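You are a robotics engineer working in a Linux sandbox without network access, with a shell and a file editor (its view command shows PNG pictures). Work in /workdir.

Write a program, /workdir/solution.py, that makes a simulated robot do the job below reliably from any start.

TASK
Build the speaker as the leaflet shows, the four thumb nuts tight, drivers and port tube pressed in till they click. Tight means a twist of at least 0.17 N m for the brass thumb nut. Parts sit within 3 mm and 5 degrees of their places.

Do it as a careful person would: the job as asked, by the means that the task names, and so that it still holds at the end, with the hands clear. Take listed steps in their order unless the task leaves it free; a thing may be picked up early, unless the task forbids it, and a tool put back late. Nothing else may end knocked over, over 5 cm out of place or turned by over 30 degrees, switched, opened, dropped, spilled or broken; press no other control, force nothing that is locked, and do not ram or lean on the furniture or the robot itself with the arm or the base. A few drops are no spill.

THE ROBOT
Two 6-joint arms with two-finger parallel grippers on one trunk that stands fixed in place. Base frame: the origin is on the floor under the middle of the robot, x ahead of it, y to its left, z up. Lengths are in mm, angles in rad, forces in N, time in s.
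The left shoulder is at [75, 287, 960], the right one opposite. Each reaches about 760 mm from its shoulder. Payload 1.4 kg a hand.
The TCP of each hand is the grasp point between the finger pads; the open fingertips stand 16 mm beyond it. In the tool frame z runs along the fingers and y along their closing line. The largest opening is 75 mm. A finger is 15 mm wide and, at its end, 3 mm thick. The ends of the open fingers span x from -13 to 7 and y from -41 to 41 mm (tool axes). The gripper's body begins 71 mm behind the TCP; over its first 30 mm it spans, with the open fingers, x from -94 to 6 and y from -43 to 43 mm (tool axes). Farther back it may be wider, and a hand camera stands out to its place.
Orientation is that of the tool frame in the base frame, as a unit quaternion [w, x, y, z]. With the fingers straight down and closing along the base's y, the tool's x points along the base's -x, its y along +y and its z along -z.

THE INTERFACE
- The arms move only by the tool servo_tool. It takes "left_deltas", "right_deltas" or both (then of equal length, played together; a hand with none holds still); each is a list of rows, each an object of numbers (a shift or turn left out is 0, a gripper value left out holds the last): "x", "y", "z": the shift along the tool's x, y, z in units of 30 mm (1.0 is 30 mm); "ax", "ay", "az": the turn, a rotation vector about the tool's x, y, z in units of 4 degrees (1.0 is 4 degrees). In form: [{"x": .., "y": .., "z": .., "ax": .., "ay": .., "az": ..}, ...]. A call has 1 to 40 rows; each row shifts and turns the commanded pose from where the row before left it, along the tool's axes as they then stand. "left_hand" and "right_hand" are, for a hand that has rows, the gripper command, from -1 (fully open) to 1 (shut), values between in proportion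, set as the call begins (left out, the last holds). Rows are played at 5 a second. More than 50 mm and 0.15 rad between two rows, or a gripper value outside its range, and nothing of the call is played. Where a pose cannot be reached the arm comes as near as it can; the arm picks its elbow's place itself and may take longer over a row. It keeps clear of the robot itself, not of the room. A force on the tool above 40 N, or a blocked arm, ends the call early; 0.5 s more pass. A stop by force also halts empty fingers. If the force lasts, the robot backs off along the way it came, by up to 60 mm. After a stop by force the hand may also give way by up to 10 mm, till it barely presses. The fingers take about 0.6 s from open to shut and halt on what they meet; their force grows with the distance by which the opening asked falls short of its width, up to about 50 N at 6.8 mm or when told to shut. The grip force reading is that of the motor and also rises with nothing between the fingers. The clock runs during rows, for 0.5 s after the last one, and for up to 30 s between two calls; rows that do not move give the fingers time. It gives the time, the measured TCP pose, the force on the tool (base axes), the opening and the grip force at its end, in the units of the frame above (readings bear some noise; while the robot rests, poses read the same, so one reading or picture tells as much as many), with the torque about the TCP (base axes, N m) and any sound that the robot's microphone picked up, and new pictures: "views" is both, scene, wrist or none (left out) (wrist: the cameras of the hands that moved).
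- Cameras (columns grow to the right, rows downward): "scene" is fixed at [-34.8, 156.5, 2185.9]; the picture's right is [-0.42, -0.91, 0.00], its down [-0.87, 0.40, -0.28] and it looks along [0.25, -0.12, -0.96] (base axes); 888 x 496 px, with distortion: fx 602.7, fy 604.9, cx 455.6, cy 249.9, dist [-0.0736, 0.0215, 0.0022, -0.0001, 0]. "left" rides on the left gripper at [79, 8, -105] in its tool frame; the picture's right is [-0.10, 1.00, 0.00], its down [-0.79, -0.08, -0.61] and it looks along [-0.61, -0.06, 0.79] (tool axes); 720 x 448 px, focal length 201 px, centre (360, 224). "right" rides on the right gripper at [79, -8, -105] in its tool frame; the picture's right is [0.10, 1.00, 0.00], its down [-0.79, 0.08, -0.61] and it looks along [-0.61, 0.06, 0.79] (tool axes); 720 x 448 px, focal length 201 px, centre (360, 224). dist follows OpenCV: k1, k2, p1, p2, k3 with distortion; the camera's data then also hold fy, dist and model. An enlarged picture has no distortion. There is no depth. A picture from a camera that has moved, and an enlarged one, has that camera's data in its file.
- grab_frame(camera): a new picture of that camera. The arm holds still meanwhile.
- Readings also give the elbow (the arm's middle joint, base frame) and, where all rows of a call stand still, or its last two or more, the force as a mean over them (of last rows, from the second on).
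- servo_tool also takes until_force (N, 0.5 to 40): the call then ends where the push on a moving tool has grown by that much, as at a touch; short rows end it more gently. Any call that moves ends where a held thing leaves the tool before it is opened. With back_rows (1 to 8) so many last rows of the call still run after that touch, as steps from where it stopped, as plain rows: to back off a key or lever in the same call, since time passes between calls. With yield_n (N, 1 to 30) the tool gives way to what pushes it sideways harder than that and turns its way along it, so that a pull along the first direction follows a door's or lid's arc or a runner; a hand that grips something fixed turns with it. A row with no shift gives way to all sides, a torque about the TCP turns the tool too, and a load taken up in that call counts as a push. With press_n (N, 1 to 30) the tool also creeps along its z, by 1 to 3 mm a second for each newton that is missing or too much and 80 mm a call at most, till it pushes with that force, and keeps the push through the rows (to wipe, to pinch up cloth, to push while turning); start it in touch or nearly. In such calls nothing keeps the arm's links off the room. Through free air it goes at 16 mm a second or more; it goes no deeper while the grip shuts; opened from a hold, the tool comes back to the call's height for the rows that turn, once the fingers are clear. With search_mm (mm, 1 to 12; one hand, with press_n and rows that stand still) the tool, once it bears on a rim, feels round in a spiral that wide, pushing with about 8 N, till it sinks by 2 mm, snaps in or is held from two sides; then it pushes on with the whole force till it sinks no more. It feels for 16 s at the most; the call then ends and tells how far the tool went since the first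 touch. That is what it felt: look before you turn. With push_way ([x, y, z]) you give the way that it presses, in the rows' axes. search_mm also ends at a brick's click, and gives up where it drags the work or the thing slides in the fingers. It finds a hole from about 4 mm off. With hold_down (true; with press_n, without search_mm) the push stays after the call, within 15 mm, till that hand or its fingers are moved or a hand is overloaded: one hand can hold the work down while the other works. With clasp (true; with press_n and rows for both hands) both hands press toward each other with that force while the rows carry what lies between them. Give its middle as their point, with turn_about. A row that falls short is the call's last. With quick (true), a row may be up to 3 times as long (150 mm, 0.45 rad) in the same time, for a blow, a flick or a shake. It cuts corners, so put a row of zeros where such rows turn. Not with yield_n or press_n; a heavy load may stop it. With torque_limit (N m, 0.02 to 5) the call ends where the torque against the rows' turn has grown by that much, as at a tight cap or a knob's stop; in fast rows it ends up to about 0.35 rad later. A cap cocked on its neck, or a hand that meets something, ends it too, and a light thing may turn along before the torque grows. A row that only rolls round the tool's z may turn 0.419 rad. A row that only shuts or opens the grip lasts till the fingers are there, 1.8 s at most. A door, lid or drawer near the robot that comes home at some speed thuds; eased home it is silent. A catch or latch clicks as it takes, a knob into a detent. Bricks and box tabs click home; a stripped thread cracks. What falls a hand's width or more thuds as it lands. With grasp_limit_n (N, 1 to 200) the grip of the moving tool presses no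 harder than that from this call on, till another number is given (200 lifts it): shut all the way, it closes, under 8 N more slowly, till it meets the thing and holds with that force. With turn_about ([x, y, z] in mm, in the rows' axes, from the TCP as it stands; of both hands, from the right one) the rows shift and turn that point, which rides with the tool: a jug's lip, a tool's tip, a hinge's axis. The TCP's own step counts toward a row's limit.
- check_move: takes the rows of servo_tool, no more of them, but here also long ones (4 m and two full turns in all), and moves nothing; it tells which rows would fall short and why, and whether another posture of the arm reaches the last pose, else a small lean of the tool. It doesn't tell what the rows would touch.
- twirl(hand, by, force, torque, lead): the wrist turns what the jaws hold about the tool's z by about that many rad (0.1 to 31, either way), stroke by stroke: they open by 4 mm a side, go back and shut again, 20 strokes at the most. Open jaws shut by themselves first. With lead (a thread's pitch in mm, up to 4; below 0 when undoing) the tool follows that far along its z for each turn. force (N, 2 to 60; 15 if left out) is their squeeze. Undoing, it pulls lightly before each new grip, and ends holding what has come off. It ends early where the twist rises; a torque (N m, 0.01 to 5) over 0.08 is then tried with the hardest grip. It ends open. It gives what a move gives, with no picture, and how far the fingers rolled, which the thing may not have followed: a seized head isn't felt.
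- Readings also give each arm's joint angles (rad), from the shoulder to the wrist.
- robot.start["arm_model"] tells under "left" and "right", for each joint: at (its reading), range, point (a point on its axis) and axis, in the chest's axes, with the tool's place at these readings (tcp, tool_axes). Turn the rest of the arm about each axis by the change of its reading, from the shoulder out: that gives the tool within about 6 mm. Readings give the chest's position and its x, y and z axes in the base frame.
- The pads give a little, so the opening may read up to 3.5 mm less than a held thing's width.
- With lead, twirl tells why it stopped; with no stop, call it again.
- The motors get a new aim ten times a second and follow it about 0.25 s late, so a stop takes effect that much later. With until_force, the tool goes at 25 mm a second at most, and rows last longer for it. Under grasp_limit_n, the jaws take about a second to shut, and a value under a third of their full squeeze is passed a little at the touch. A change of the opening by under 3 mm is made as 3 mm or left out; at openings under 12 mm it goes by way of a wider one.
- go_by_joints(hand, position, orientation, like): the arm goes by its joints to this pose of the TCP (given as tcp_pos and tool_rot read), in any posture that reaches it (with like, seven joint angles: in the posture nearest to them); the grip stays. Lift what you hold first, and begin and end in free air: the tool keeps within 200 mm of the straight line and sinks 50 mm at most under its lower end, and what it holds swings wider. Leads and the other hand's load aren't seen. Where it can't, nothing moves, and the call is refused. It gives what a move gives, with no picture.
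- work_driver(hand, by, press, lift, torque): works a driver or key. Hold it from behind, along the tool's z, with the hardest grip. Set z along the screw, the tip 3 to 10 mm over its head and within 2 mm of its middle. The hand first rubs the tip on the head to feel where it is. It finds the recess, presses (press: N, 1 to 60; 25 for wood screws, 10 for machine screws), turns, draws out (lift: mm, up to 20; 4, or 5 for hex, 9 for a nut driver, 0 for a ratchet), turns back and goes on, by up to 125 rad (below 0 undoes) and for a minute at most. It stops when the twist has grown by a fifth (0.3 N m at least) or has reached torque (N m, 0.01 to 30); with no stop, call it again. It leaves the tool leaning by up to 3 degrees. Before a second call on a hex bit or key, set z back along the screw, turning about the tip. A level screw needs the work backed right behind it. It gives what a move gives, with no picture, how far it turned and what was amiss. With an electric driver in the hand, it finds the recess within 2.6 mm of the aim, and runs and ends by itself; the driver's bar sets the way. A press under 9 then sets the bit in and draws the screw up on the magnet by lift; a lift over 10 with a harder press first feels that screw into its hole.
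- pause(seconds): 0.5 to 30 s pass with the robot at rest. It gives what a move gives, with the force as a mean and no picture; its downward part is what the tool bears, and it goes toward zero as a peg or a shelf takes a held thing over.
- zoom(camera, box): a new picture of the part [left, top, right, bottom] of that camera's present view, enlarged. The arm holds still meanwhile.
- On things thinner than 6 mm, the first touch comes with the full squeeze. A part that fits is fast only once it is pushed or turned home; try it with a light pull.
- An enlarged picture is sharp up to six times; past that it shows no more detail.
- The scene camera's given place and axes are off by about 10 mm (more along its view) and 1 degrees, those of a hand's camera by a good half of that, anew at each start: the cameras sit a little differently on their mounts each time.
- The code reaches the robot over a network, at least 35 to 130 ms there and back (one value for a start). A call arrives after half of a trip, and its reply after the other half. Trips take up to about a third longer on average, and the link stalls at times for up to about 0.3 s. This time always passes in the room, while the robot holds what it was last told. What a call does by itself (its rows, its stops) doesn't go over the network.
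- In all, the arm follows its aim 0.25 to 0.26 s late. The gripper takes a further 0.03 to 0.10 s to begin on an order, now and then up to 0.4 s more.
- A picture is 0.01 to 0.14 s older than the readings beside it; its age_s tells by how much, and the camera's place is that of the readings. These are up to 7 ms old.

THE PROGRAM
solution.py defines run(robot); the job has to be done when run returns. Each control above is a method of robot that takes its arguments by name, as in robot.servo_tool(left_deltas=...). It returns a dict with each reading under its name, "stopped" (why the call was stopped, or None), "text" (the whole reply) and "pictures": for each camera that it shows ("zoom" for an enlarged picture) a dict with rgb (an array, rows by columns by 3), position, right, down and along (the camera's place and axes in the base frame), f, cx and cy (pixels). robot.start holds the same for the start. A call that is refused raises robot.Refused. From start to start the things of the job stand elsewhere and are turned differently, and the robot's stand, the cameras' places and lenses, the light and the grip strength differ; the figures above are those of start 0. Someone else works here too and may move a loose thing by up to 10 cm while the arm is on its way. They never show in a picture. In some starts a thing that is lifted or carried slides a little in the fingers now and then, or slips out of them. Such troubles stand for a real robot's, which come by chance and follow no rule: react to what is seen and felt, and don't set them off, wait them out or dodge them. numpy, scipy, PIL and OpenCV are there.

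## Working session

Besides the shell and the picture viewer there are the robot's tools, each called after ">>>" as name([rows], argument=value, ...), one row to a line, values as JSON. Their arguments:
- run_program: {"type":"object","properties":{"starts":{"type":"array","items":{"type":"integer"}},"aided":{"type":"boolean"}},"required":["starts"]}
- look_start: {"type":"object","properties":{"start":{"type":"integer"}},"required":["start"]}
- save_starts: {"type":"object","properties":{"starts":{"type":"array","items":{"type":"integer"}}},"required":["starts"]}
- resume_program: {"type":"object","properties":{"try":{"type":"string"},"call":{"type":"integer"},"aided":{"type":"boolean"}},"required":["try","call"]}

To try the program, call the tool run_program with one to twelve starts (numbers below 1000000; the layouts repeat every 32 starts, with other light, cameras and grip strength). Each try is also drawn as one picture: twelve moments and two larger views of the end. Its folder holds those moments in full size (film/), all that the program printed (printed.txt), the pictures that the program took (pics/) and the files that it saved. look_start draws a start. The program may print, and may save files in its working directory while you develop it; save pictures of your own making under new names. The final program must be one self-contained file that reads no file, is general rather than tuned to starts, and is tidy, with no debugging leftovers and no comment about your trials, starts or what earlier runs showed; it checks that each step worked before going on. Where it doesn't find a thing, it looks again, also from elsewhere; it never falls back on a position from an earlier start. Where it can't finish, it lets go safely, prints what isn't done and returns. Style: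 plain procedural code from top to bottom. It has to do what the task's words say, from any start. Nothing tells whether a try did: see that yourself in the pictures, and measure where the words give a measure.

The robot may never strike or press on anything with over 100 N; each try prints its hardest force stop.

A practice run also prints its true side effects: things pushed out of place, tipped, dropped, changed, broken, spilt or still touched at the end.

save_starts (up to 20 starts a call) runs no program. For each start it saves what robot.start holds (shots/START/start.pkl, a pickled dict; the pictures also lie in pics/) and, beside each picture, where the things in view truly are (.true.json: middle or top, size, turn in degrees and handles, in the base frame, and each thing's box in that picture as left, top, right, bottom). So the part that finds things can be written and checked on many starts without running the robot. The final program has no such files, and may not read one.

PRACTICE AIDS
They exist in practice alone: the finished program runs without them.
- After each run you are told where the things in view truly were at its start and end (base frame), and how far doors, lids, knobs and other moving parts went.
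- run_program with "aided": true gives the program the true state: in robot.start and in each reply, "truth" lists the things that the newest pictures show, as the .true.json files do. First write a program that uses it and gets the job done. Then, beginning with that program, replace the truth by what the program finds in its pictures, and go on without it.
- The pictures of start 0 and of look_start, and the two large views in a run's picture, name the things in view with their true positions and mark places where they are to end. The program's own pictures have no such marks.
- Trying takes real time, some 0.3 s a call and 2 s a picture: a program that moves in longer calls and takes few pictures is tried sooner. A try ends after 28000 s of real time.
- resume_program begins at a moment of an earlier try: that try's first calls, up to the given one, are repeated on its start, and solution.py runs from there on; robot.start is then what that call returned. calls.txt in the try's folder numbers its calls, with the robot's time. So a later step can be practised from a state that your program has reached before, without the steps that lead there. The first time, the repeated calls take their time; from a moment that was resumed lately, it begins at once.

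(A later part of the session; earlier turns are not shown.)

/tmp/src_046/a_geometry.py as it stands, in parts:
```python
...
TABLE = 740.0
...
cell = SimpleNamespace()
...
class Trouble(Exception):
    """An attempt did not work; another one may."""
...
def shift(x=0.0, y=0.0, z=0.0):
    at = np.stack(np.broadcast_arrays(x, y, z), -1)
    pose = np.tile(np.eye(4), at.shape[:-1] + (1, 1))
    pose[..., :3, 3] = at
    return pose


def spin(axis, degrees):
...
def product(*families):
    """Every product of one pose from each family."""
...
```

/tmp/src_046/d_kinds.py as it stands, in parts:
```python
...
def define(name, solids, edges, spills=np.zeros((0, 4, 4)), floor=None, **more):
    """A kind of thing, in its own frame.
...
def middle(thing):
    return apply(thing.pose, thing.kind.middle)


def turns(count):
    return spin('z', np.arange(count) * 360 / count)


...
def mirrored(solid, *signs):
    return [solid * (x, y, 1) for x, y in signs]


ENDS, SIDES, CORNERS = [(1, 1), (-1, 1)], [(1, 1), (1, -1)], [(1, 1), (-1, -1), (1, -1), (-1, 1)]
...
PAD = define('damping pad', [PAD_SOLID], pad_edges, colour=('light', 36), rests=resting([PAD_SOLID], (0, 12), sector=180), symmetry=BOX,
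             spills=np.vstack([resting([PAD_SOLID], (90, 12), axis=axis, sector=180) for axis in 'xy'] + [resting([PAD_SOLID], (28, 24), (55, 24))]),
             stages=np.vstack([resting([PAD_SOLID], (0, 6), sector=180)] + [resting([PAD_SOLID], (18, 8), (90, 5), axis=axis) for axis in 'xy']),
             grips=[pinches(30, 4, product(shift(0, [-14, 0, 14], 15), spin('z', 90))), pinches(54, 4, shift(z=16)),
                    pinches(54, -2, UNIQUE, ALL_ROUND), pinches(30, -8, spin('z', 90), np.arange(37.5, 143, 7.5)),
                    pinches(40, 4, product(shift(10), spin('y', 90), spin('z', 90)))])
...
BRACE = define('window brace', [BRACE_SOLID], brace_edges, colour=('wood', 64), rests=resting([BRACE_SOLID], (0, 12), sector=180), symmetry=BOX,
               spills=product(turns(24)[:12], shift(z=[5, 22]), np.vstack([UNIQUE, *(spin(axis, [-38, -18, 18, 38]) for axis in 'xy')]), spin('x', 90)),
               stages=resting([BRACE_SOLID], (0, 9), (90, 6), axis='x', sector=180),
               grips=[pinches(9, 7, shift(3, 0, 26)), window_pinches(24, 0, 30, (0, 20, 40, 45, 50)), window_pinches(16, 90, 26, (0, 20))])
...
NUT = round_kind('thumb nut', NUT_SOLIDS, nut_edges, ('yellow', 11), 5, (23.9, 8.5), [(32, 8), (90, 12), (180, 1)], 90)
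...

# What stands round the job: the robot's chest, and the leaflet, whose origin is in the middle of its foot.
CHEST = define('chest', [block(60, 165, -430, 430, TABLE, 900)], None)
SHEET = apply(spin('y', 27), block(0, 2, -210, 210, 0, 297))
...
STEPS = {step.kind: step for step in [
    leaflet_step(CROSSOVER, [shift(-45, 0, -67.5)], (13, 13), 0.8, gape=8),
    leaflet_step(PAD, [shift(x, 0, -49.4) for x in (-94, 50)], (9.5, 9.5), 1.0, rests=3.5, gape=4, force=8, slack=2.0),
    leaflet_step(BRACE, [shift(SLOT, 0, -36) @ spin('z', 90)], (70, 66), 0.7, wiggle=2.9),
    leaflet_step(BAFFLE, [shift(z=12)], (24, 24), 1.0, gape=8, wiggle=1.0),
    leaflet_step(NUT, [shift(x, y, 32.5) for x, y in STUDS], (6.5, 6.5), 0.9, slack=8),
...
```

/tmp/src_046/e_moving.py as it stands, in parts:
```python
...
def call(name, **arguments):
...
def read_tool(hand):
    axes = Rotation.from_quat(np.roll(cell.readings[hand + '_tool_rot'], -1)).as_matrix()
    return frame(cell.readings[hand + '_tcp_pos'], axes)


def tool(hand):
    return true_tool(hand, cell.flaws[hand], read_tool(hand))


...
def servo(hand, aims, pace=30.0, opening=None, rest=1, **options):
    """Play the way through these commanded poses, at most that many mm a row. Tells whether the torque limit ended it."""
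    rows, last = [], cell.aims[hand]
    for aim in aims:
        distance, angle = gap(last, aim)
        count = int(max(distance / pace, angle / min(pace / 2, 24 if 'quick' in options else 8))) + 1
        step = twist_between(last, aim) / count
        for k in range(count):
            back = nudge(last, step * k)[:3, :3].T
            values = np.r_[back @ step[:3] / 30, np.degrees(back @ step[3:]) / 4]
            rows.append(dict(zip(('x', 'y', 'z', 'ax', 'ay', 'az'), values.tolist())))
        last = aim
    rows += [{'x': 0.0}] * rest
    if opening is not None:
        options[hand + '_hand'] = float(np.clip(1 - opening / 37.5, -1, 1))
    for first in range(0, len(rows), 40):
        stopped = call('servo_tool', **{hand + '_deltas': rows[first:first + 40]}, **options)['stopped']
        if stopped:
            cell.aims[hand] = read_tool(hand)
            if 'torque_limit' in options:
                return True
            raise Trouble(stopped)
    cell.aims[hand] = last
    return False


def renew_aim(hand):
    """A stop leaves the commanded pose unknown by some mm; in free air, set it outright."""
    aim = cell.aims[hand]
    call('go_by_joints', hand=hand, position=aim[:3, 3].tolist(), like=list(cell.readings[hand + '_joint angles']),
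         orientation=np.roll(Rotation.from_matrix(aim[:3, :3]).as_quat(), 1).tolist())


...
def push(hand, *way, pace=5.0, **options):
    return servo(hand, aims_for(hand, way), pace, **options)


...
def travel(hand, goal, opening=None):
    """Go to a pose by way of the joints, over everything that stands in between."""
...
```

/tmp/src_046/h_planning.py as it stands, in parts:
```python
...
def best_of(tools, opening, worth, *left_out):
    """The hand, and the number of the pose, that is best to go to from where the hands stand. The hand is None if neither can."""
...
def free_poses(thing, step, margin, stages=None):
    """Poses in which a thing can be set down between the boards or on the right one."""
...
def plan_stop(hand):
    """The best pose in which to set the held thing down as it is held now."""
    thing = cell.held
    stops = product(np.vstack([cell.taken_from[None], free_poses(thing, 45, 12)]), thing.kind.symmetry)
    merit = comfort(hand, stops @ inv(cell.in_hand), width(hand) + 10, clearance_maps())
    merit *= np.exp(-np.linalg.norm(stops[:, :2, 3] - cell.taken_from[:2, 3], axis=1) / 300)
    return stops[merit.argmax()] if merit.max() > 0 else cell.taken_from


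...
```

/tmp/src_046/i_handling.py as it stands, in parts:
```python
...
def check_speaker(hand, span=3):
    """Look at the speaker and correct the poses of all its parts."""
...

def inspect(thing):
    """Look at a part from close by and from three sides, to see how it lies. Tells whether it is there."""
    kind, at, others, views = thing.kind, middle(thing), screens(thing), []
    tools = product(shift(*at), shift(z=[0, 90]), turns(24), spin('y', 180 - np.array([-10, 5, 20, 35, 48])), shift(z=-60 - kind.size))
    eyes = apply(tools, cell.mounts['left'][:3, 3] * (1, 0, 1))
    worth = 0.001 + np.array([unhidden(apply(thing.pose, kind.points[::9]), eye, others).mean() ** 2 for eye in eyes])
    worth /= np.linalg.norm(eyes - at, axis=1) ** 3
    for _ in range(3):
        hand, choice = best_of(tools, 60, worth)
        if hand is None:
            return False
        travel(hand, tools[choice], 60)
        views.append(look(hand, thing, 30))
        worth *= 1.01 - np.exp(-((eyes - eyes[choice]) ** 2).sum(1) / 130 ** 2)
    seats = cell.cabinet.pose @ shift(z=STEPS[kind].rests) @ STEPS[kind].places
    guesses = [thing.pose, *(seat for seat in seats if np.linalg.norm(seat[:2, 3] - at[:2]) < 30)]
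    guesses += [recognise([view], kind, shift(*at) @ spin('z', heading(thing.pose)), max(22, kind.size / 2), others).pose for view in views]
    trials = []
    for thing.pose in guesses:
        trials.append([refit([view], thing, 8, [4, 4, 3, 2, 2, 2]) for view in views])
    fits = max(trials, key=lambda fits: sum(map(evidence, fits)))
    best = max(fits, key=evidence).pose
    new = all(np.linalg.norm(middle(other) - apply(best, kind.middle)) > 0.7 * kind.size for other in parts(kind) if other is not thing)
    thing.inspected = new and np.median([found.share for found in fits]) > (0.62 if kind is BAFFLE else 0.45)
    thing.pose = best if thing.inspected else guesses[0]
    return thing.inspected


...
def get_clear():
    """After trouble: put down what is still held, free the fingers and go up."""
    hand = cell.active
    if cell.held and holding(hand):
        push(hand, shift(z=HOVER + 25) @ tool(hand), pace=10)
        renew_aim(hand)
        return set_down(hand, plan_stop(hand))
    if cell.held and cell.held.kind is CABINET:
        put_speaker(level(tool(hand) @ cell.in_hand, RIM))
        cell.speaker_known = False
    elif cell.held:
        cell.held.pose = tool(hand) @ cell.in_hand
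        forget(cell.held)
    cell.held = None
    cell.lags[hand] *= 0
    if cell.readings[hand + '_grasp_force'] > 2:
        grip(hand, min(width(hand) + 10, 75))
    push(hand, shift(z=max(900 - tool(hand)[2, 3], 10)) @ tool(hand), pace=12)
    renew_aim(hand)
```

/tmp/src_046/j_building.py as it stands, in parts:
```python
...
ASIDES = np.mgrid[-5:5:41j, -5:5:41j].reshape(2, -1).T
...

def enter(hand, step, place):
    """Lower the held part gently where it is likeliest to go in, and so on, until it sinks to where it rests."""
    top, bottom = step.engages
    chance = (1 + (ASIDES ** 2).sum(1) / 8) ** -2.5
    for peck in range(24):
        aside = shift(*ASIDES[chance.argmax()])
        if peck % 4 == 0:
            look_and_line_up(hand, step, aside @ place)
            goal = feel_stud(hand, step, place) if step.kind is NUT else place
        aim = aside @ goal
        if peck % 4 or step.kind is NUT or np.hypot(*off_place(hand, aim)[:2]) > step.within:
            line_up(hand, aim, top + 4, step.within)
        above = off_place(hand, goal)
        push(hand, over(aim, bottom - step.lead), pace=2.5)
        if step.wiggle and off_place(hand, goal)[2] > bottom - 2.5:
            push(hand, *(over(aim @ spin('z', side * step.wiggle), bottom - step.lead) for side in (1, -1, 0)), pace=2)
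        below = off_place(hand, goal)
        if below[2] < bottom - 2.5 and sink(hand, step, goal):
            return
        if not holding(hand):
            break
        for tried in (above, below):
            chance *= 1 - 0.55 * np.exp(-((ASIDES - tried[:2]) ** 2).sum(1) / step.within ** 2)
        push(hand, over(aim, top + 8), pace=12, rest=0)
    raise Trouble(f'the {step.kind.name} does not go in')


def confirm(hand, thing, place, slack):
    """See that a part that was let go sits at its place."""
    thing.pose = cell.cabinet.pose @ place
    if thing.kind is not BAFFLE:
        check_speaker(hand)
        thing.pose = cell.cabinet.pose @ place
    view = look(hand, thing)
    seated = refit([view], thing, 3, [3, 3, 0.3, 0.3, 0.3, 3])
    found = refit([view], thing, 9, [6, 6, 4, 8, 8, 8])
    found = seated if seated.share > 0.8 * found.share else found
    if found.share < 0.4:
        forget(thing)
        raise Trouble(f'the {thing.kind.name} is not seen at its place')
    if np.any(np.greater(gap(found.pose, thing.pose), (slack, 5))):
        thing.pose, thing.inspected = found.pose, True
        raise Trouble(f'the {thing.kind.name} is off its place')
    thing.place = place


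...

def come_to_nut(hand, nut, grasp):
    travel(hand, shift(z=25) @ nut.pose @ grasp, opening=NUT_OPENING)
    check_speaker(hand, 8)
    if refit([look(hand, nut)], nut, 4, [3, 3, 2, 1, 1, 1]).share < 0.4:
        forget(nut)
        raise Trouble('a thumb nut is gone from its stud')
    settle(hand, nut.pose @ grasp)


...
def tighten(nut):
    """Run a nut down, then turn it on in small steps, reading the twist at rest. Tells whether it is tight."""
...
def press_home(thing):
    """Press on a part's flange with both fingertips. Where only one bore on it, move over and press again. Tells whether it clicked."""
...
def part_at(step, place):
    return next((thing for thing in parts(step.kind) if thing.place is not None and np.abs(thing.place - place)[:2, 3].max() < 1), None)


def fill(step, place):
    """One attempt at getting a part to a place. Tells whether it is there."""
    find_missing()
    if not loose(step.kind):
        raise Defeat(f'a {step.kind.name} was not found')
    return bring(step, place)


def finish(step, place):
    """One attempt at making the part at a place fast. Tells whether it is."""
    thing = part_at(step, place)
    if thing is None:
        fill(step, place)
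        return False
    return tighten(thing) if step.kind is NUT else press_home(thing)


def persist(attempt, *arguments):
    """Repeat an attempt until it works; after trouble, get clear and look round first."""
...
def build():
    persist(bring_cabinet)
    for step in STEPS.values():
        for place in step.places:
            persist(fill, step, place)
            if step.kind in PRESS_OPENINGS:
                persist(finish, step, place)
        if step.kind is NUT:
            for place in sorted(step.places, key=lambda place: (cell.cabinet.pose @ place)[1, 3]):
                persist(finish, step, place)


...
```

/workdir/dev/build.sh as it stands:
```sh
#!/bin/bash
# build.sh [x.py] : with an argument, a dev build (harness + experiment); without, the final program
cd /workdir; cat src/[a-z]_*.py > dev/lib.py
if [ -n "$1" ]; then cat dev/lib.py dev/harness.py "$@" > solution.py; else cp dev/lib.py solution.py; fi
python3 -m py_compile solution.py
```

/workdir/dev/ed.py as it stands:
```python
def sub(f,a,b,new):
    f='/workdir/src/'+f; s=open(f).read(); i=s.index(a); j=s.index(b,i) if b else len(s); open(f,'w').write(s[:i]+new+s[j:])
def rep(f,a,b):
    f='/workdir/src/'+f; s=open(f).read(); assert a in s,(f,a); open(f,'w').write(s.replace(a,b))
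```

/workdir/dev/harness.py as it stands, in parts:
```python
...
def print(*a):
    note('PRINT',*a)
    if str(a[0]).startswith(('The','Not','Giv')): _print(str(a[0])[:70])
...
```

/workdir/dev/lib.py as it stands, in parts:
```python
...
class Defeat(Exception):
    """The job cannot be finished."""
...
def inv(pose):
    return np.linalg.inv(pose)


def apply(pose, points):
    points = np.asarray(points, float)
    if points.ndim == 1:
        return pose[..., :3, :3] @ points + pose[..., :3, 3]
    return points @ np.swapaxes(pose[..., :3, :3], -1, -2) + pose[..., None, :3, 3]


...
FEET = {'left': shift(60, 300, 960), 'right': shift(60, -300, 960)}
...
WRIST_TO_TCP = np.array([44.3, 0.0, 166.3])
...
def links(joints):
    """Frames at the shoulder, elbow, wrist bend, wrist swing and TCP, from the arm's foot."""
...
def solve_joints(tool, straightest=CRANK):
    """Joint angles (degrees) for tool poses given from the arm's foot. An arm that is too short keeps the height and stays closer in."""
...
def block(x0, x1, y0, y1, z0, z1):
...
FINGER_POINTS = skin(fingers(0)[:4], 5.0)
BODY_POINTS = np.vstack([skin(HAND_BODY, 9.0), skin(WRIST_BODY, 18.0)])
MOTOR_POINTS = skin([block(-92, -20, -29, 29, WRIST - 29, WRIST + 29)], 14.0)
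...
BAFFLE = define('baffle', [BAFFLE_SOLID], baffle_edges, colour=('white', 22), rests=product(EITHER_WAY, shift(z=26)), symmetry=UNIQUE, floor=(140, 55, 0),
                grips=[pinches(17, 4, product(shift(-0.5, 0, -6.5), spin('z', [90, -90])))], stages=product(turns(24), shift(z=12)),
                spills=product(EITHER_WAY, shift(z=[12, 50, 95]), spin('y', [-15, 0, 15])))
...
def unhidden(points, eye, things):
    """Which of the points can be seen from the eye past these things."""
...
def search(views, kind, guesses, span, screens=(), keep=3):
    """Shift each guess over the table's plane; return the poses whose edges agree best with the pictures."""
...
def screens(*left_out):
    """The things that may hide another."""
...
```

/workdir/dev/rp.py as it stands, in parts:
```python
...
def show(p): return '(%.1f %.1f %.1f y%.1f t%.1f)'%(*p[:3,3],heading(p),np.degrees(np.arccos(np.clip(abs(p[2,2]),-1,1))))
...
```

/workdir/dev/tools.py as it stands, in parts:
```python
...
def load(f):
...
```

```bash
cd /workdir/dev; cat > t3.py <<'EOF'
from rp import *
import re,collections
P=sum((pickle.load(open(f'/workdir/runs/048_start{s}/probe.pkl','rb')) for s in (0,1)),[])
C=collections.Counter(); good=[]; bad=[]
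for poses,t in P:
    m=re.search(r'row (\d+): ([^;]*);',t)
    if not m: C['ok' if 'every row' in t else t[:60]]+=1; good+=list(poses[5:]); continue
    k=int(m.group(1))-1; C[(m.group(2),k>5)]+=1
    good+=list(poses[5:k])
    if 'body' in m.group(2) and k>5: bad.append(poses[k])
print(C); good=np.array(good); bad=np.array(bad); pickle.dump((good,bad),open('/tmp/gb.pkl','wb'))
J=solve_joints(inv(FEET['left'])@bad)
cam=apply(bad,np.array([82,8,-118])); wr=apply(bad,-WRIST_TO_TCP); bend=(FEET['left']@links(J)[2])[:,:3,3]
for k in np.argsort(bad[:,1,3])[::max(len(bad)//60,1)]:
    print(show(bad[k]),J[k].round(),'cam',cam[k].round(),'wr',wr[k].round(),'bend',bend[k].round())
EOF
python3 t3.py
```

```text
Counter({("the arm would meet the robot's body", True): 1994, 'ok': 1299, ("the arm would meet the robot's body", False): 42})
(210.0 -79.9 768.7 y36.7 t42.2) [ 57.  42. 102.  33. -42. -85.] cam [327.  -3. 801.] wr [273. -33. 922.] bend [271. -29. 995.]
(260.0 -68.1 762.3 y30.4 t5.6) [ 65.  46.  91.  42.  -6. -84.] cam [344. -28. 872.] wr [236. -82. 932.] bend [ 236.  -82. 1006.]
(210.0 -54.0 783.0 y130.7 t2.0) [65. 47. 85. 50. -1. 16.] cam [165.  10. 904.] wr [243. -92. 948.] bend [ 244.  -94. 1022.]
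(210.0 -40.8 771.7 y122.1 t1.5) [65. 46. 90. 46. -0.  7.] cam [175.  30. 892.] wr [236. -82. 937.] bend [ 237.  -84. 1011.]
(170.0 -29.8 849.9 y-177.7 t23.2) [ 76.  20. 111.  44.  23.  77.] cam [ 48. -27. 926.] wr [ 145.  -31. 1020.] bend [ 144.  -24. 1094.]
(210.0 -21.4 814.4 y64.7 t39.3) [ 55.  18. 129.  11. -33. -54.] cam [276. 100. 854.] wr [240.  43. 971.] bend [ 224.   66. 1040.]
(160.0 -9.7 873.4 y167.5 t26.4) [ 78.  10. 119.  40.  24.  63.] cam [ 39.  25. 943.] wr [ 127.   -2. 1042.] bend [ 123.   12. 1115.]
(230.0 3.9 792.7 y116.9 t31.8) [ 60.  16. 138.  -6.  -2.  -3.] cam [178. 125. 850.] wr [207.  49. 957.] bend [ 188.   82. 1020.]
(230.0 14.6 783.8 y118.2 t24.6) [ 59.  19. 133.   3.  -1.  -3.] cam [179. 127. 857.] wr [216.  40. 953.] bend [ 200.   67. 1021.]
(130.0 25.7 965.5 y-167.7 t47.0) [ 94.  10. 102.  84.  45. 113.] cam [-11.   3. 986.] wr [  41.    6. 1111.] bend [  39.  -15. 1182.]
(230.0 37.9 807.9 y104.7 t43.2) [ 51.   5. 154. -19. -16. -18.] cam [202. 176. 838.] wr [209. 117. 959.] bend [ 179.  154. 1016.]
(200.0 49.7 864.8 y95.6 t7.4) [ 62.  11. 118.  44.  -3. -22.] cam [199. 146. 971.] wr [ 202.   27. 1035.] bend [ 198.   35. 1109.]
(170.0 62.4 790.8 y-168.0 t7.6) [ 52.  21. 129.  33.  -7.  64.] cam [104.  57. 919.] wr [234.  76. 950.] bend [ 237.   73. 1024.]
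(230.0 73.5 768.9 y78.0 t11.7) [ 55.  21. 132.  19.  -9. -47.] cam [259. 174. 868.] wr [228.  64. 941.] bend [ 222.   72. 1014.]
(210.0 83.5 822.2 y42.7 t18.1) [ 53.   9. 133.  37. -18. -84.] cam [300. 155. 909.] wr [217.  90. 994.] bend [ 215.   92. 1068.]
(170.0 95.9 872.0 y157.6 t32.1) [ 71. -18. 147.  29.  24.  44.] cam [ 51. 154. 928.] wr [ 123.  115. 1036.] bend [ 114.  142. 1105.]
(210.0 107.1 762.9 y-116.5 t8.2) [ 36.  16. 147.  15.  -8. 100.] cam [174.  53. 891.] wr [240. 168. 921.] bend [239. 169. 995.]
(120.0 121.0 922.9 y91.9 t49.8) [ 55. -59. 158.  36. -25. -23.] cam [123. 264. 936.] wr [ 117.  219. 1064.] bend [  87.  262. 1117.]
(230.0 133.9 826.0 y144.6 t36.0) [ 47. -17. 162.  -0.   7.  10.] cam [124. 219. 873.] wr [180. 170. 987.] bend [ 151.  201. 1047.]
(260.0 141.9 798.8 y-144.0 t25.3) [ 45.  10. 139.  27.  25.  80.] cam [154.  75. 870.] wr [235. 124. 968.] bend [ 231.  127. 1042.]
(270.0 150.2 768.0 y-167.8 t12.3) [ 34.  17. 139.  16.   9.  46.] cam [165. 136. 866.] wr [278. 152. 940.] bend [ 268.  158. 1013.]
(200.0 160.3 839.5 y50.2 t42.4) [  22.    2.  141.   52.  -40. -113.] cam [296. 263. 871.] wr [251. 221. 992.] bend [ 269.  214. 1064.]
(160.0 169.0 937.0 y108.9 t41.4) [ 38. -56. 150.  49. -21. -26.] cam [122. 304. 971.] wr [ 135.  242. 1091.] bend [ 100.  269. 1151.]
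(290.0 175.1 827.2 y-144.5 t40.7) [ 45.   4. 141.  26.  40.  77.] cam [172. 101. 863.] wr [229. 132. 982.] bend [ 222.  139. 1055.]
(180.0 183.3 880.8 y124.8 t43.4) [ 34. -62. 165.  36. -14. -16.] cam [106. 303. 910.] wr [ 133.  251. 1032.] bend [  93.  278. 1088.]
(220.0 190.2 801.2 y92.4 t10.9) [ 49.  15. 137.  37.   7. -39.] cam [226. 249. 933.] wr [223. 115. 956.] bend [ 230.  107. 1029.]
(160.0 198.1 943.9 y-104.3 t11.1) [ 14. -35. 139.  75. -11.  89.] cam [ 138.  144. 1075.] wr [ 179.  271. 1099.] bend [ 179.  271. 1173.]
(140.0 206.0 920.1 y99.0 t39.8) [ 18. -57. 151.  65. -35. -56.] cam [126. 344. 958.] wr [ 129.  278. 1076.] bend [ 104.  286. 1145.]
(150.0 213.6 917.0 y112.4 t40.4) [ 16. -63. 154.  62. -31. -44.] cam [104. 345. 954.] wr [ 122.  282. 1072.] bend [  88.  292. 1138.]
(210.0 222.0 845.1 y-79.7 t4.9) [  8. -23. 155.  46.  -5. 109.] cam [215. 150. 970.] wr [ 200.  279. 1007.] bend [ 198.  280. 1081.]
(170.0 229.4 890.6 y64.9 t19.0) [ 27. -32. 147.  64. -19. -88.] cam [226. 331. 976.] wr [ 175.  240. 1062.] bend [ 174.  241. 1136.]
(310.0 234.3 819.8 y-163.8 t43.7) [ 28.  -8. 160.  -7.  29.  35.] cam [173. 203. 849.] wr [231. 211. 971.] bend [ 193.  231. 1032.]
(230.0 241.1 822.5 y155.0 t25.0) [ 18. -25. 162.  18.  -3.  -6.] cam [121. 301. 895.] wr [203. 254. 992.] bend [ 173.  263. 1059.]
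(150.0 247.7 912.7 y122.8 t26.2) [ 18. -56. 150.  65. -16. -36.] cam [ 89. 358. 982.] wr [ 132.  276. 1081.] bend [ 107.  284. 1151.]
(180.0 254.8 898.6 y-94.2 t13.9) [ 19. -31. 144.  71.  13. 105.] cam [164. 148. 994.] wr [ 180.  258. 1071.] bend [ 185.  256. 1145.]
(200.0 260.2 856.7 y-163.4 t18.5) [ 18. -32. 155.  42.  10.  34.] cam [ 87. 235. 943.] wr [ 190.  257. 1028.] bend [ 171.  263. 1100.]
(170.0 264.8 932.1 y63.0 t1.3) [ 42. -36. 140.  76.   1. -75.] cam [ 213.  332. 1052.] wr [ 148.  222. 1097.] bend [ 148.  222. 1171.]
(230.0 272.3 908.7 y152.9 t48.2) [-10. -62. 160.  40. -27. -27.] cam [107. 344. 926.] wr [ 146.  315. 1053.] bend [  98.  307. 1108.]
(150.0 279.1 927.2 y120.1 t2.4) [ 29. -31. 139.  74.   1. -30.] cam [ 118.  350. 1049.] wr [ 176.  235. 1092.] bend [ 178.  233. 1165.]
(200.0 284.1 873.5 y-178.4 t5.5) [  4.  -8. 139.  55.  -1.   6.] cam [130. 290. 999.] wr [ 260.  286. 1035.] bend [ 267.  285. 1108.]
(160.0 289.2 967.3 y97.6 t10.1) [ 37. -28. 131.  84.   7. -45.] cam [ 160.  350. 1098.] wr [ 170.  217. 1123.] bend [ 177.  212. 1197.]
(190.0 297.4 876.0 y-106.9 t35.5) [ 28. -27. 150.  65.  35. 104.] cam [143. 170. 924.] wr [ 172.  240. 1037.] bend [ 181.  235. 1110.]
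(210.0 305.4 801.9 y178.7 t4.2) [ -1.  -5. 153.  27.  -0.  -3.] cam [120. 315. 914.] wr [242. 305. 971.] bend [ 237.  305. 1045.]
(170.0 312.5 932.1 y-83.6 t9.7) [-14. -38. 140.  77.  10.  82.] cam [ 173.  211. 1035.] wr [ 168.  328. 1104.] bend [ 167.  327. 1178.]
(180.0 321.4 942.9 y175.9 t10.7) [ -9. -35. 136.  68.  -2. -13.] cam [  78.  337. 1044.] wr [ 193.  321. 1115.] bend [ 180.  318. 1187.]
(220.0 328.8 801.6 y-84.8 t17.7) [ -7.  -9. 156.  32.  18.  88.] cam [222. 215. 889.] wr [221. 321. 974.] bend [ 220.  320. 1048.]
(180.0 337.8 917.7 y-61.2 t1.5) [-36. -34. 142.  72.   1.  83.] cam [ 214.  259. 1033.] wr [ 161.  373. 1085.] bend [ 161.  373. 1159.]
(220.0 344.9 796.6 y112.9 t2.6) [  1.  -1. 154.  29.   2. -66.] cam [197. 419. 918.] wr [240. 297. 961.] bend [ 241.  297. 1035.]
(140.0 350.8 949.9 y162.2 t10.7) [-11. -24. 133.  80.   5. -28.] cam [  87.  376. 1081.] wr [ 211.  328. 1105.] bend [ 223.  330. 1178.]
(160.0 356.7 895.6 y170.9 t28.9) [-47. -52. 153.  61. -24. -52.] cam [ 34. 385. 959.] wr [ 119.  363. 1063.] bend [ 104.  347. 1133.]
(160.0 362.4 880.2 y162.6 t22.9) [-42. -44. 154.  58. -20. -57.] cam [ 46. 406. 957.] wr [ 137.  370. 1051.] bend [ 126.  359. 1123.]
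(220.0 367.1 911.9 y-152.5 t14.8) [-23. -26. 139.  52.   1.   5.] cam [ 119.  324. 1005.] wr [ 220.  367. 1084.] bend [ 203.  360. 1156.]
(120.0 375.4 882.1 y175.0 t6.9) [-29. -24. 148.  62.   4. -34.] cam [  54.  389. 1009.] wr [ 184.  370. 1042.] bend [ 190.  373. 1116.]
(200.0 383.8 837.8 y119.5 t0.1) [-16. -14. 151.  43.  -0. -76.] cam [167. 459. 956.] wr [ 222.  345. 1004.] bend [ 222.  345. 1078.]
(210.0 391.9 805.9 y-139.1 t9.5) [-32.  -5. 152.  24.   1.   9.] cam [129. 332. 909.] wr [222. 403. 977.] bend [ 212.  396. 1050.]
(240.0 399.0 773.4 y-64.4 t7.5) [-35.   8. 149.  21.   7.  81.] cam [275. 308. 880.] wr [230. 419. 944.] bend [ 229.  418. 1018.]
(250.0 406.1 897.8 y-136.7 t34.8) [-24. -33. 151.  29.  11.  16.] cam [147. 320. 948.] wr [ 207.  366. 1060.] bend [ 170.  349. 1121.]
(200.0 414.9 827.5 y-46.9 t34.7) [-22.  -0. 144.  50.  32. 115.] cam [286. 311. 878.] wr [240. 372. 989.] bend [ 257.  379. 1061.]
(210.0 423.3 816.5 y-76.8 t46.4) [-12.  -3. 154.  30.  46.  92.] cam [235. 283. 839.] wr [230. 336. 963.] bend [ 232.  336. 1037.]
(220.0 431.3 802.9 y124.5 t17.0) [-41.   2. 146.  34. -17. -97.] cam [163. 529. 892.] wr [216. 436. 975.] bend [ 218.  438. 1049.]
(150.0 444.2 924.1 y-108.7 t18.0) [-57. -30. 139.  54.   4.  13.] cam [ 106.  338. 1011.] wr [ 147.  436. 1096.] bend [ 135.  417. 1167.]
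```

```bash
cd /workdir/dev; cat > t3.py <<'EOF'
from rp import *
good,bad=pickle.load(open('/tmp/gb.pkl','rb'))
r=np.random.default_rng(0)
use=lambda P:P[(P[:,0,3]>=195)&(P[:,2,2]<-0.62)&(np.abs(P[:,2,1])<0.36)]
good=good[good[:,0,3]<340]; good=good[r.permutation(len(good))[:5000]]
good,bad=use(good),use(bad); print(len(good),len(bad))
pts=np.vstack([FINGER_POINTS[::9]+(0,37,0),(FINGER_POINTS[::9]+(0,37,0))*(1,-1,1),BODY_POINTS[::3]])
def cloud(P):
    bends=FEET['left']@links(solve_joints(inv(FEET['left'])@P))[2]
    return np.float32(np.concatenate([apply(P,pts),apply(bends,MOTOR_POINTS[::3])],1))
G,B=cloud(good),cloud(bad); print(G.shape)
def hit(C,p):
    a1,h1,a2,h2,a3,w,h3=p; x,y,z=C.transpose(2,0,1)
    return (((x<a1)&(z<h1))|((x<a2)&(z<h2))|((x<a3)&(np.abs(y-300)<w)&(z<h3))).any(1)
def cost(p): return (~hit(B,p)).mean()*3+hit(G,p).mean()
p=np.array([165,900,0,0,0,0,0.]); print('now miss %.2f lose %.2f'%((~hit(B,p)).mean(),hit(G,p).mean()))
p=np.array([200,830,130,970,140,70,1080.]); c=cost(p)
for it in range(1200):
    q=p+r.normal(0,1,7)*(r.random(7)<.35)*r.choice([3,10,30]); cq=cost(q)
    if cq<=c: p,c=q,cq
print(p.round(),'miss %.3f lose %.3f'%((~hit(B,p)).mean(),hit(G,p).mean()))
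m=~hit(B,p); J=solve_joints(inv(FEET['left'])@bad)
for k in np.flatnonzero(m)[:20]: print(show(bad[k]),J[k].round())
EOF
python3 t3.py; grep -n "CHEST\|table_front" ../src/*.py | cut -c1-190
```

```text
3992 1217
(3992, 437, 3)
now miss 0.10 lose 0.10
[ 166.  885.   67.  922.  126.   53. 1013.] miss 0.002 lose 0.091
(200.0 134.5 944.0 y145.5 t42.4) [ 58. -42. 146.  36.  16.  18.]
(200.0 269.0 873.7 y-105.2 t7.9) [  4. -26. 148.  57.   8.  79.]
../src/d_kinds.py:204:CHEST = define('chest', [block(60, 165, -430, 430, TABLE, 900)], None)
../src/g_survey.py:31:    return [thing for thing in cell.things if thing not in left_out and thing.kind not in (BOARD, CHEST)]
../src/g_survey.py:143:    return ((points[..., :2] > (cell.table_front + 10, right[1] - 250)) & (points[..., :2] < (right[0] + 280, cell.wall - 110))).all(-1)
../src/g_survey.py:269:    cell.table_front, cell.wall = min(left[0], right[0]) - 205, right[1] + 968
../src/g_survey.py:389:    new_thing(CHEST, np.eye(4))
../src/h_planning.py:79:    spots = [shift(x, y, support((x, y, 0))) for x in np.arange(cell.table_front + 45, right[0] + 120, step)
../src/h_planning.py:83:    on_table = corners[..., 0].min(1) > cell.table_front + 12
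```

```bash
cd /workdir/dev; cat ed.py; grep -n "SETBACKS =" -B8 -A3 ../src/a_geometry.py; cat > t3.py <<'EOF'
from ed import rep
S='/workdir/src/'
rep(S+'d_kinds.py',"""# What stands round the job: the robot's chest, and the leaflet, whose origin is in the middle of its foot.
CHEST = define('chest', [block(60, 165, -430, 430, TABLE, 900)], None)""",
"""# What stands round the job: the robot's chest with the arms' feet, and the leaflet, whose origin is in the middle of its foot.
CHEST = define('chest', [block(60, 165, -430, 430, TABLE, 900), *mirrored(block(60, 132, 240, 360, TABLE, 1020), *SIDES)], None)""")
rep(S+'e_moving.py',"""        stopped = call('servo_tool', **{hand + '_deltas': rows[first:first + 40]}, **options)['stopped']
        if stopped:
            cell.aims[hand] = read_tool(hand)
            if 'torque_limit' in options:
                return True
            raise Trouble(stopped)
""","""        reply = call('servo_tool', **{hand + '_deltas': rows[first:first + 40]}, **options)
        if reply['stopped'] or len(aims) and 'out of reach' in reply['text']:
            cell.aims[hand] = read_tool(hand)
            if reply['stopped'] and 'torque_limit' in options:
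                return True
            raise Trouble(reply['stopped'] or 'the arm falls short')
""")
rep(S+'i_handling.py',"""    push(hand, shift(z=max(900 - tool(hand)[2, 3], 10)) @ tool(hand), pace=12)
    renew_aim(hand)
""","""    above = shift(z=max(900 - tool(hand)[2, 3], 10)) @ tool(hand)
    push(hand, above, shift(max(300 - above[0, 3], 0)) @ above, pace=12)
    renew_aim(hand)
""")
rep(S+'i_handling.py',"free the fingers and go up.","free the fingers, go up and away from the chest.")
rep(S+'h_planning.py',"""    \"\"\"The best pose in which to set the held thing down as it is held now.\"\"\"
    thing = cell.held
    stops = product(np.vstack([cell.taken_from[None], free_poses(thing, 45, 12)]), thing.kind.symmetry)
""","""    \"\"\"The best pose in which to set the held thing down as it is held now. The brace's holder is too narrow for that.\"\"\"
    thing = cell.held
    stops = product([*free_poses(thing, 45, 12), *[cell.taken_from] * (thing.kind is not BRACE)], thing.kind.symmetry)
""")
rep(S+'i_handling.py',"""def inspect(thing):
    \"\"\"Look at a part from close by and from three sides, to see how it lies. Tells whether it is there.\"\"\"
    kind, at, others, views = thing.kind, middle(thing), screens(thing), []
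    tools = product(shift(*at), shift(z=[0, 90]), turns(24), spin('y', 180 - np.array([-10, 5, 20, 35, 48])), shift(z=-60 - kind.size))
    eyes = apply(tools, cell.mounts['left'][:3, 3] * (1, 0, 1))
    worth = 0.001 + np.array([unhidden(apply(thing.pose, kind.points[::9]), eye, others).mean() ** 2 for eye in eyes])
    worth /= np.linalg.norm(eyes - at, axis=1) ** 3
    for _ in range(3):
""","""def viewpoints(thing):
    \"\"\"The tool's poses for a close look at a part, the camera's places, and how good the view is from each.\"\"\"
    at, points, others = middle(thing), apply(thing.pose, thing.kind.points[::9]), screens(thing)
    tools = product(shift(*at), shift(z=[0, 90]), turns(24), spin('y', 180 - np.array([-10, 5, 20, 35, 48])), shift(z=-60 - thing.kind.size))
    eyes = apply(tools, cell.mounts['left'][:3, 3] * (1, 0, 1))
    worth = 0.001 + np.array([unhidden(points, eye, others).mean() ** 2 for eye in eyes])
    return tools, eyes, worth / np.linalg.norm(eyes - at, axis=1) ** 3


def inspect(thing):
    \"\"\"Look at a part from close by and from three sides, to see how it lies. Tells whether it is there.\"\"\"
    kind, at, others, views = thing.kind, middle(thing), screens(thing), []
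    tools, eyes, worth = viewpoints(thing)
    for _ in range(3):
""")
rep(S+'j_building.py',"""def enter(hand, step, place):
""","""def odds_left(step, above, below):
    \"\"\"What a try that failed leaves of the odds of each aside. How deep the brace got tells in which direction it is off.\"\"\"
    near = np.exp(-((ASIDES - np.array([[above[:2]], [below[:2]]])) / step.within) ** 2)
    if step.kind is not BRACE:
        return (1 - 0.55 * near.prod(2)).prod(0)
    along, across = (1 - 0.55 * near).prod(0).T
    return along * (0.25 + near[1, :, 1] ** 0.3) if below[2] < np.mean(step.engages) else across


def enter(hand, step, place):
""")
rep(S+'j_building.py',"""        for tried in (above, below):
            chance *= 1 - 0.55 * np.exp(-((ASIDES - tried[:2]) ** 2).sum(1) / step.within ** 2)
""","""        chance *= odds_left(step, above, below)
""")
rep(S+'j_building.py',"""        thing.pose, thing.inspected = found.pose, True
        raise""","""        thing.pose, thing.place, thing.inspected = found.pose, None, True
        raise""")
rep(S+'j_building.py',"""def come_to_nut(""","""def look_over(pad):
    \"\"\"A pad lies loose between its ribs. Before the cabinet is closed, see that it has stayed there.\"\"\"
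    tools, _, worth = viewpoints(pad)
    hand, choice = best_of(tools, 60, worth)
    if hand is None:
        raise Trouble('a damping pad is out of sight')
    travel(hand, tools[choice], 60)
    check_speaker(hand, 8)
    confirm(hand, pad, pad.place, 3.2)
    return True


def come_to_nut(""")
rep(S+'j_building.py',"""    \"\"\"One attempt at making the part at a place fast. Tells whether it is.\"\"\"
    thing = part_at(step, place)
    if thing is None:
        fill(step, place)
        return False
    return tighten(thing) if step.kind is NUT else press_home(thing)
""","""    \"\"\"One attempt at making sure of the part at a place. Tells whether it is done.\"\"\"
    thing = part_at(step, place)
    if thing is None:
        fill(step, place)
        return False
    return {PAD: look_over, NUT: tighten}.get(step.kind, press_home)(thing)
""")
rep(S+'j_building.py',"""        if step.kind is NUT:
            for place in sorted(""","""        if step.kind is BRACE:
            for place in STEPS[PAD].places:
                persist(finish, STEPS[PAD], place)
        if step.kind is NUT:
            for place in sorted(""")
EOF
python3 t3.py; grep -n "def product" -A12 ../src/a_geometry.py; cat xov.py res.sh sumry.py
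```

```text
def sub(f,a,b,new):
    f='/workdir/src/'+f; s=open(f).read(); i=s.index(a); j=s.index(b,i) if b else len(s); open(f,'w').write(s[:i]+new+s[j:])
def rep(f,a,b):
    f='/workdir/src/'+f; s=open(f).read(); assert a in s,(f,a); open(f,'w').write(s.replace(a,b))
25-    """An attempt did not work; another one may."""
26-
27-
28-class Defeat(Exception):
29-    """The job cannot be finished."""
30-
31-
32-# A fit or a plan that has nothing to go on ends in one of the standard errors.
33:SETBACKS = (Trouble, ValueError, IndexError, cv2.error)
34-
35-
36-# ---------------------------------------------------------------- geometry
102:def product(*families):
103-    """Every product of one pose from each family."""
104-    poses = np.eye(4)[None]
105-    for family in families:
106-        poses = (poses[:, None] @ np.reshape(family, (-1, 4, 4))).reshape(-1, 4, 4)
107-    return poses
108-
109-

_dev_resume=dev_resume
def dev_resume(robot):
    _dev_resume(robot); cell.overview=overview()
_fill=fill
def fill(step,place): return part_at(step,place) is not None or _fill(step,place)
def bring_cabinet(): return True
#!/bin/bash
# res.sh RUN CALL x.py : dev build that restores the checkpoint of that run
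cd /workdir; d=runs/$1; printf "RESUME='%s'\nRESUME_AT=%d\n" "$(base64 -w0 $d/cp_$(printf %03d $2).pkl)" $2 > /tmp/resume.py
dev/build.sh /tmp/resume.py "${@:3}"; echo $d
import sys,re,glob
for d in sorted(glob.glob(f'/workdir/runs/{sys.argv[1]}*')):
    out=d.split('/')[-1]+':'; cur=None; pecks=0; ev=[]
    for l in open(d+'/note.txt'):
        w=l.split()
        if len(w)<3: continue
        if w[2]=='TAKE':
            name=l.split('TAKE ')[1].split(' (')[0].split()[-1][:2].upper(); m=re.search(r'(left|right) span [\d.]+ \(.*? t([\d.]+)\)',l)
            out+=' %s%s%s'%(name,m.group(1)[0],'>' if ' stop ' in l else '')
        elif w[2]=='REPLAN': out+='~'
        elif w[2]=='FORGET': out+=' (%s lost %s)'%(w[1],l.split('FORGET ')[1].split(' (')[0].split()[-1][:2].upper())
        elif w[2]=='LOOK': out+=' L' if w[3]=='AGAIN' else 'R'*(int(w[1][1:])>20)
        elif w[2]=='inspected': out+='+' if w[3]=='True' else '-'
        elif w[2]=='CHANGED': out+='C'
        elif w[2]=='PECK': out+='.'
        elif w[2]=='PRINT': out+=' <%s %s>'%(w[1],' '.join(w[3:]).replace('; trying again','').replace('the ','').replace('stopped in row ','r')[:42])
        elif w[2]=='tight': out+=' T' if w[3]=='True' else ' t'
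        elif w[2]=='pressed': out+='P' if w[3]=='True' else 'p'
        elif w[2]=='HEARD' and 'snap' not in l: out+=' {%s %s}'%(w[1],' '.join(w[3:]))
    out=re.sub(r' <(#\d+) dropped> \(#\d+ lost ..\) L',r'!\1',re.sub(r' \{#\d+ thud\}','',out)); out=re.sub(r'\.{5,}',lambda m:'.%d'%len(m.group(0)),out)
    print(out[:900],w[0]+'s')Traceback (most recent call last):
  File "/workdir/dev/t3.py", line 3, in <module>
    rep(S+'d_kinds.py',"""# What stands round the job: the robot's chest, and the leaflet, whose origin is in the middle of its foot.
    ~~~^^^^^^^^^^^^^^^^^^^^^^^^^^^^^^^^^^^^^^^^^^^^^^^^^^^^^^^^^^^^^^^^^^^^^^^^^^^^^^^^^^^^^^^^^^^^^^^^^^^^^^^^^^^^^^^^^^^^^^^^^^^^^^
    CHEST = define('chest', [block(60, 165, -430, 430, TABLE, 900)], None)""",
    ^^^^^^^^^^^^^^^^^^^^^^^^^^^^^^^^^^^^^^^^^^^^^^^^^^^^^^^^^^^^^^^^^^^^^^^^^^
    """# What stands round the job: the robot's chest with the arms' feet, and the leaflet, whose origin is in the middle of its foot.
    ^^^^^^^^^^^^^^^^^^^^^^^^^^^^^^^^^^^^^^^^^^^^^^^^^^^^^^^^^^^^^^^^^^^^^^^^^^^^^^^^^^^^^^^^^^^^^^^^^^^^^^^^^^^^^^^^^^^^^^^^^^^^^^^^^^
    CHEST = define('chest', [block(60, 165, -430, 430, TABLE, 900), *mirrored(block(60, 132, 240, 360, TABLE, 1020), *SIDES)], None)""")
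    ^^^^^^^^^^^^^^^^^^^^^^^^^^^^^^^^^^^^^^^^^^^^^^^^^^^^^^^^^^^^^^^^^^^^^^^^^^^^^^^^^^^^^^^^^^^^^^^^^^^^^^^^^^^^^^^^^^^^^^^^^^^^^^^^^^^^
  File "/workdir/dev/ed.py", line 4, in rep
    f='/workdir/src/'+f; s=open(f).read(); assert a in s,(f,a); open(f,'w').write(s.replace(a,b))
                           ~~~~^^^
FileNotFoundError: [Errno 2] No such file or directory: '/workdir/src//workdir/src/d_kinds.py'
```

```bash
cd /workdir/dev; sed -i "s#^S='/workdir/src/'#S=''#" t3.py; python3 t3.py && cd .. && dev/res.sh 047_start234 138 dev/xov.py && python3 dev/lint.py; cat > dev/xstop.py <<'EOF'
_fill2=fill
def fill(step,place):
    if step.kind is BAFFLE: raise Defeat('dev stop')
    return _fill2(step,place)
EOF
dev/res.sh 047_start234 138 dev/xov.py dev/xstop.py
```

```text
runs/047_start234
stored only []
max len 166 over 140: 22 lines 1987
runs/047_start234
```

>>> resume_program(try="runs/047_start234", call=138, aided=true)

```text
start 234: the program ran to its end; ended at 738 s after 207 calls; force stops 0; side effects: none; picture: runs/049_start234/film.png
truly, at the start (base frame, mm): speaker cabinet middle [385.0, -100.0, 794.0], turned 13.0 degrees; crossover middle [347.0, 180.0, 768.0], turned 49.0 degrees; window brace middle [353.0, 275.0, 782.0], turned -89.0 degrees; damping pad middle [261.0, 209.0, 768.0], turned 84.0 degrees; damping pad middle [264.0, 86.0, 768.0], turned 91.0 degrees; speaker baffle middle [473.0, 192.0, 768.0], turned -89.0 degrees; woofer middle [508.0, -352.0, 768.0], turned 10.0 degrees; woofer middle [410.0, -504.0, 768.0], turned 152.0 degrees; tweeter middle [290.0, -317.0, 761.0], turned -132.0 degrees; port tube middle [287.0, -395.0, 765.0], turned -150.0 degrees; brass thumb nut middle [547.0, -233.0,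 747.0], turned -151.0 degrees; brass thumb nut middle [338.0, -233.0, 747.0], turned 132.0 degrees; brass thumb nut middle [287.0, -535.0, 755.0], turned -17.0 degrees; brass thumb nut middle [407.0, -412.0, 755.0], turned 166.0 degrees; cabinet parts board middle [385.0, 190.0, 753.0], turned -89.0 degrees; purple plug middle [502.0, 414.0, 747.0], turned -90.0 degrees
truly, at the end (base frame, mm): speaker cabinet middle [399.0, -101.0, 794.0], turned -76.0 degrees; crossover middle [391.0, -65.0, 769.0], turned -76.0 degrees; window brace middle [402.0, -107.0, 789.0], turned 14.0 degrees; damping pad middle [413.0, -157.0, 775.0], turned -76.0 degrees; damping pad middle [380.0, -18.0, 775.0], turned 104.0 degrees; speaker baffle middle [473.0, 192.0, 768.0], turned -89.0 degrees; woofer middle [508.0, -352.0, 768.0], turned 10.0 degrees; woofer middle [410.0, -504.0, 768.0], turned 152.0 degrees; tweeter middle [290.0, -317.0, 761.0], turned -132.0 degrees; port tube middle [287.0, -395.0, 765.0], turned -150.0 degrees; brass thumb nut middle [547.0, -233.0, 747.0], turned -151.0 degrees; brass thumb nut middle [338.0, -233.0, 747.0], turned 132.0 degrees; brass thumb nut middle [287.0, -535.0, 755.0], turned -17.0 degrees; brass thumb nut middle [407.0, -412.0, 755.0], turned 166.0 degrees; driver parts board middle [395.0, -412.0, 746.0], turned -90.0 degrees; blue plug middle [502.0, 444.0, 747.0], turned -90.0 degrees
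Giving up: dev stop
Not done: baffle, thumb nut, thumb nut, thumb nut, thumb nut, woofer, 
JUDGE ['baffle [-274.4  142.7  -62.5] y-13 t0', 'thumb nut [ 31.9  71.7 -97. ] y0 t0', 'thumb nut [229.3 -51.1 -97. ] y0 t0', 'thumb nut [-18.7 -51.1 -97. ] y0 t0', 'thumb nut [ 229.3 -131.1  -97. ] y0 t0', 'woofer [343.9  45.  -57. ] y0 t0', 'woofer [229.9  45.  -57. ] y0 t0', 'tweeter [ 200.2 -157.9  -71. ] y0 t0', 'port tube [ 157.8 -179.7  -53.5] y0 t84']
t 737 real 762 from 06:41
```

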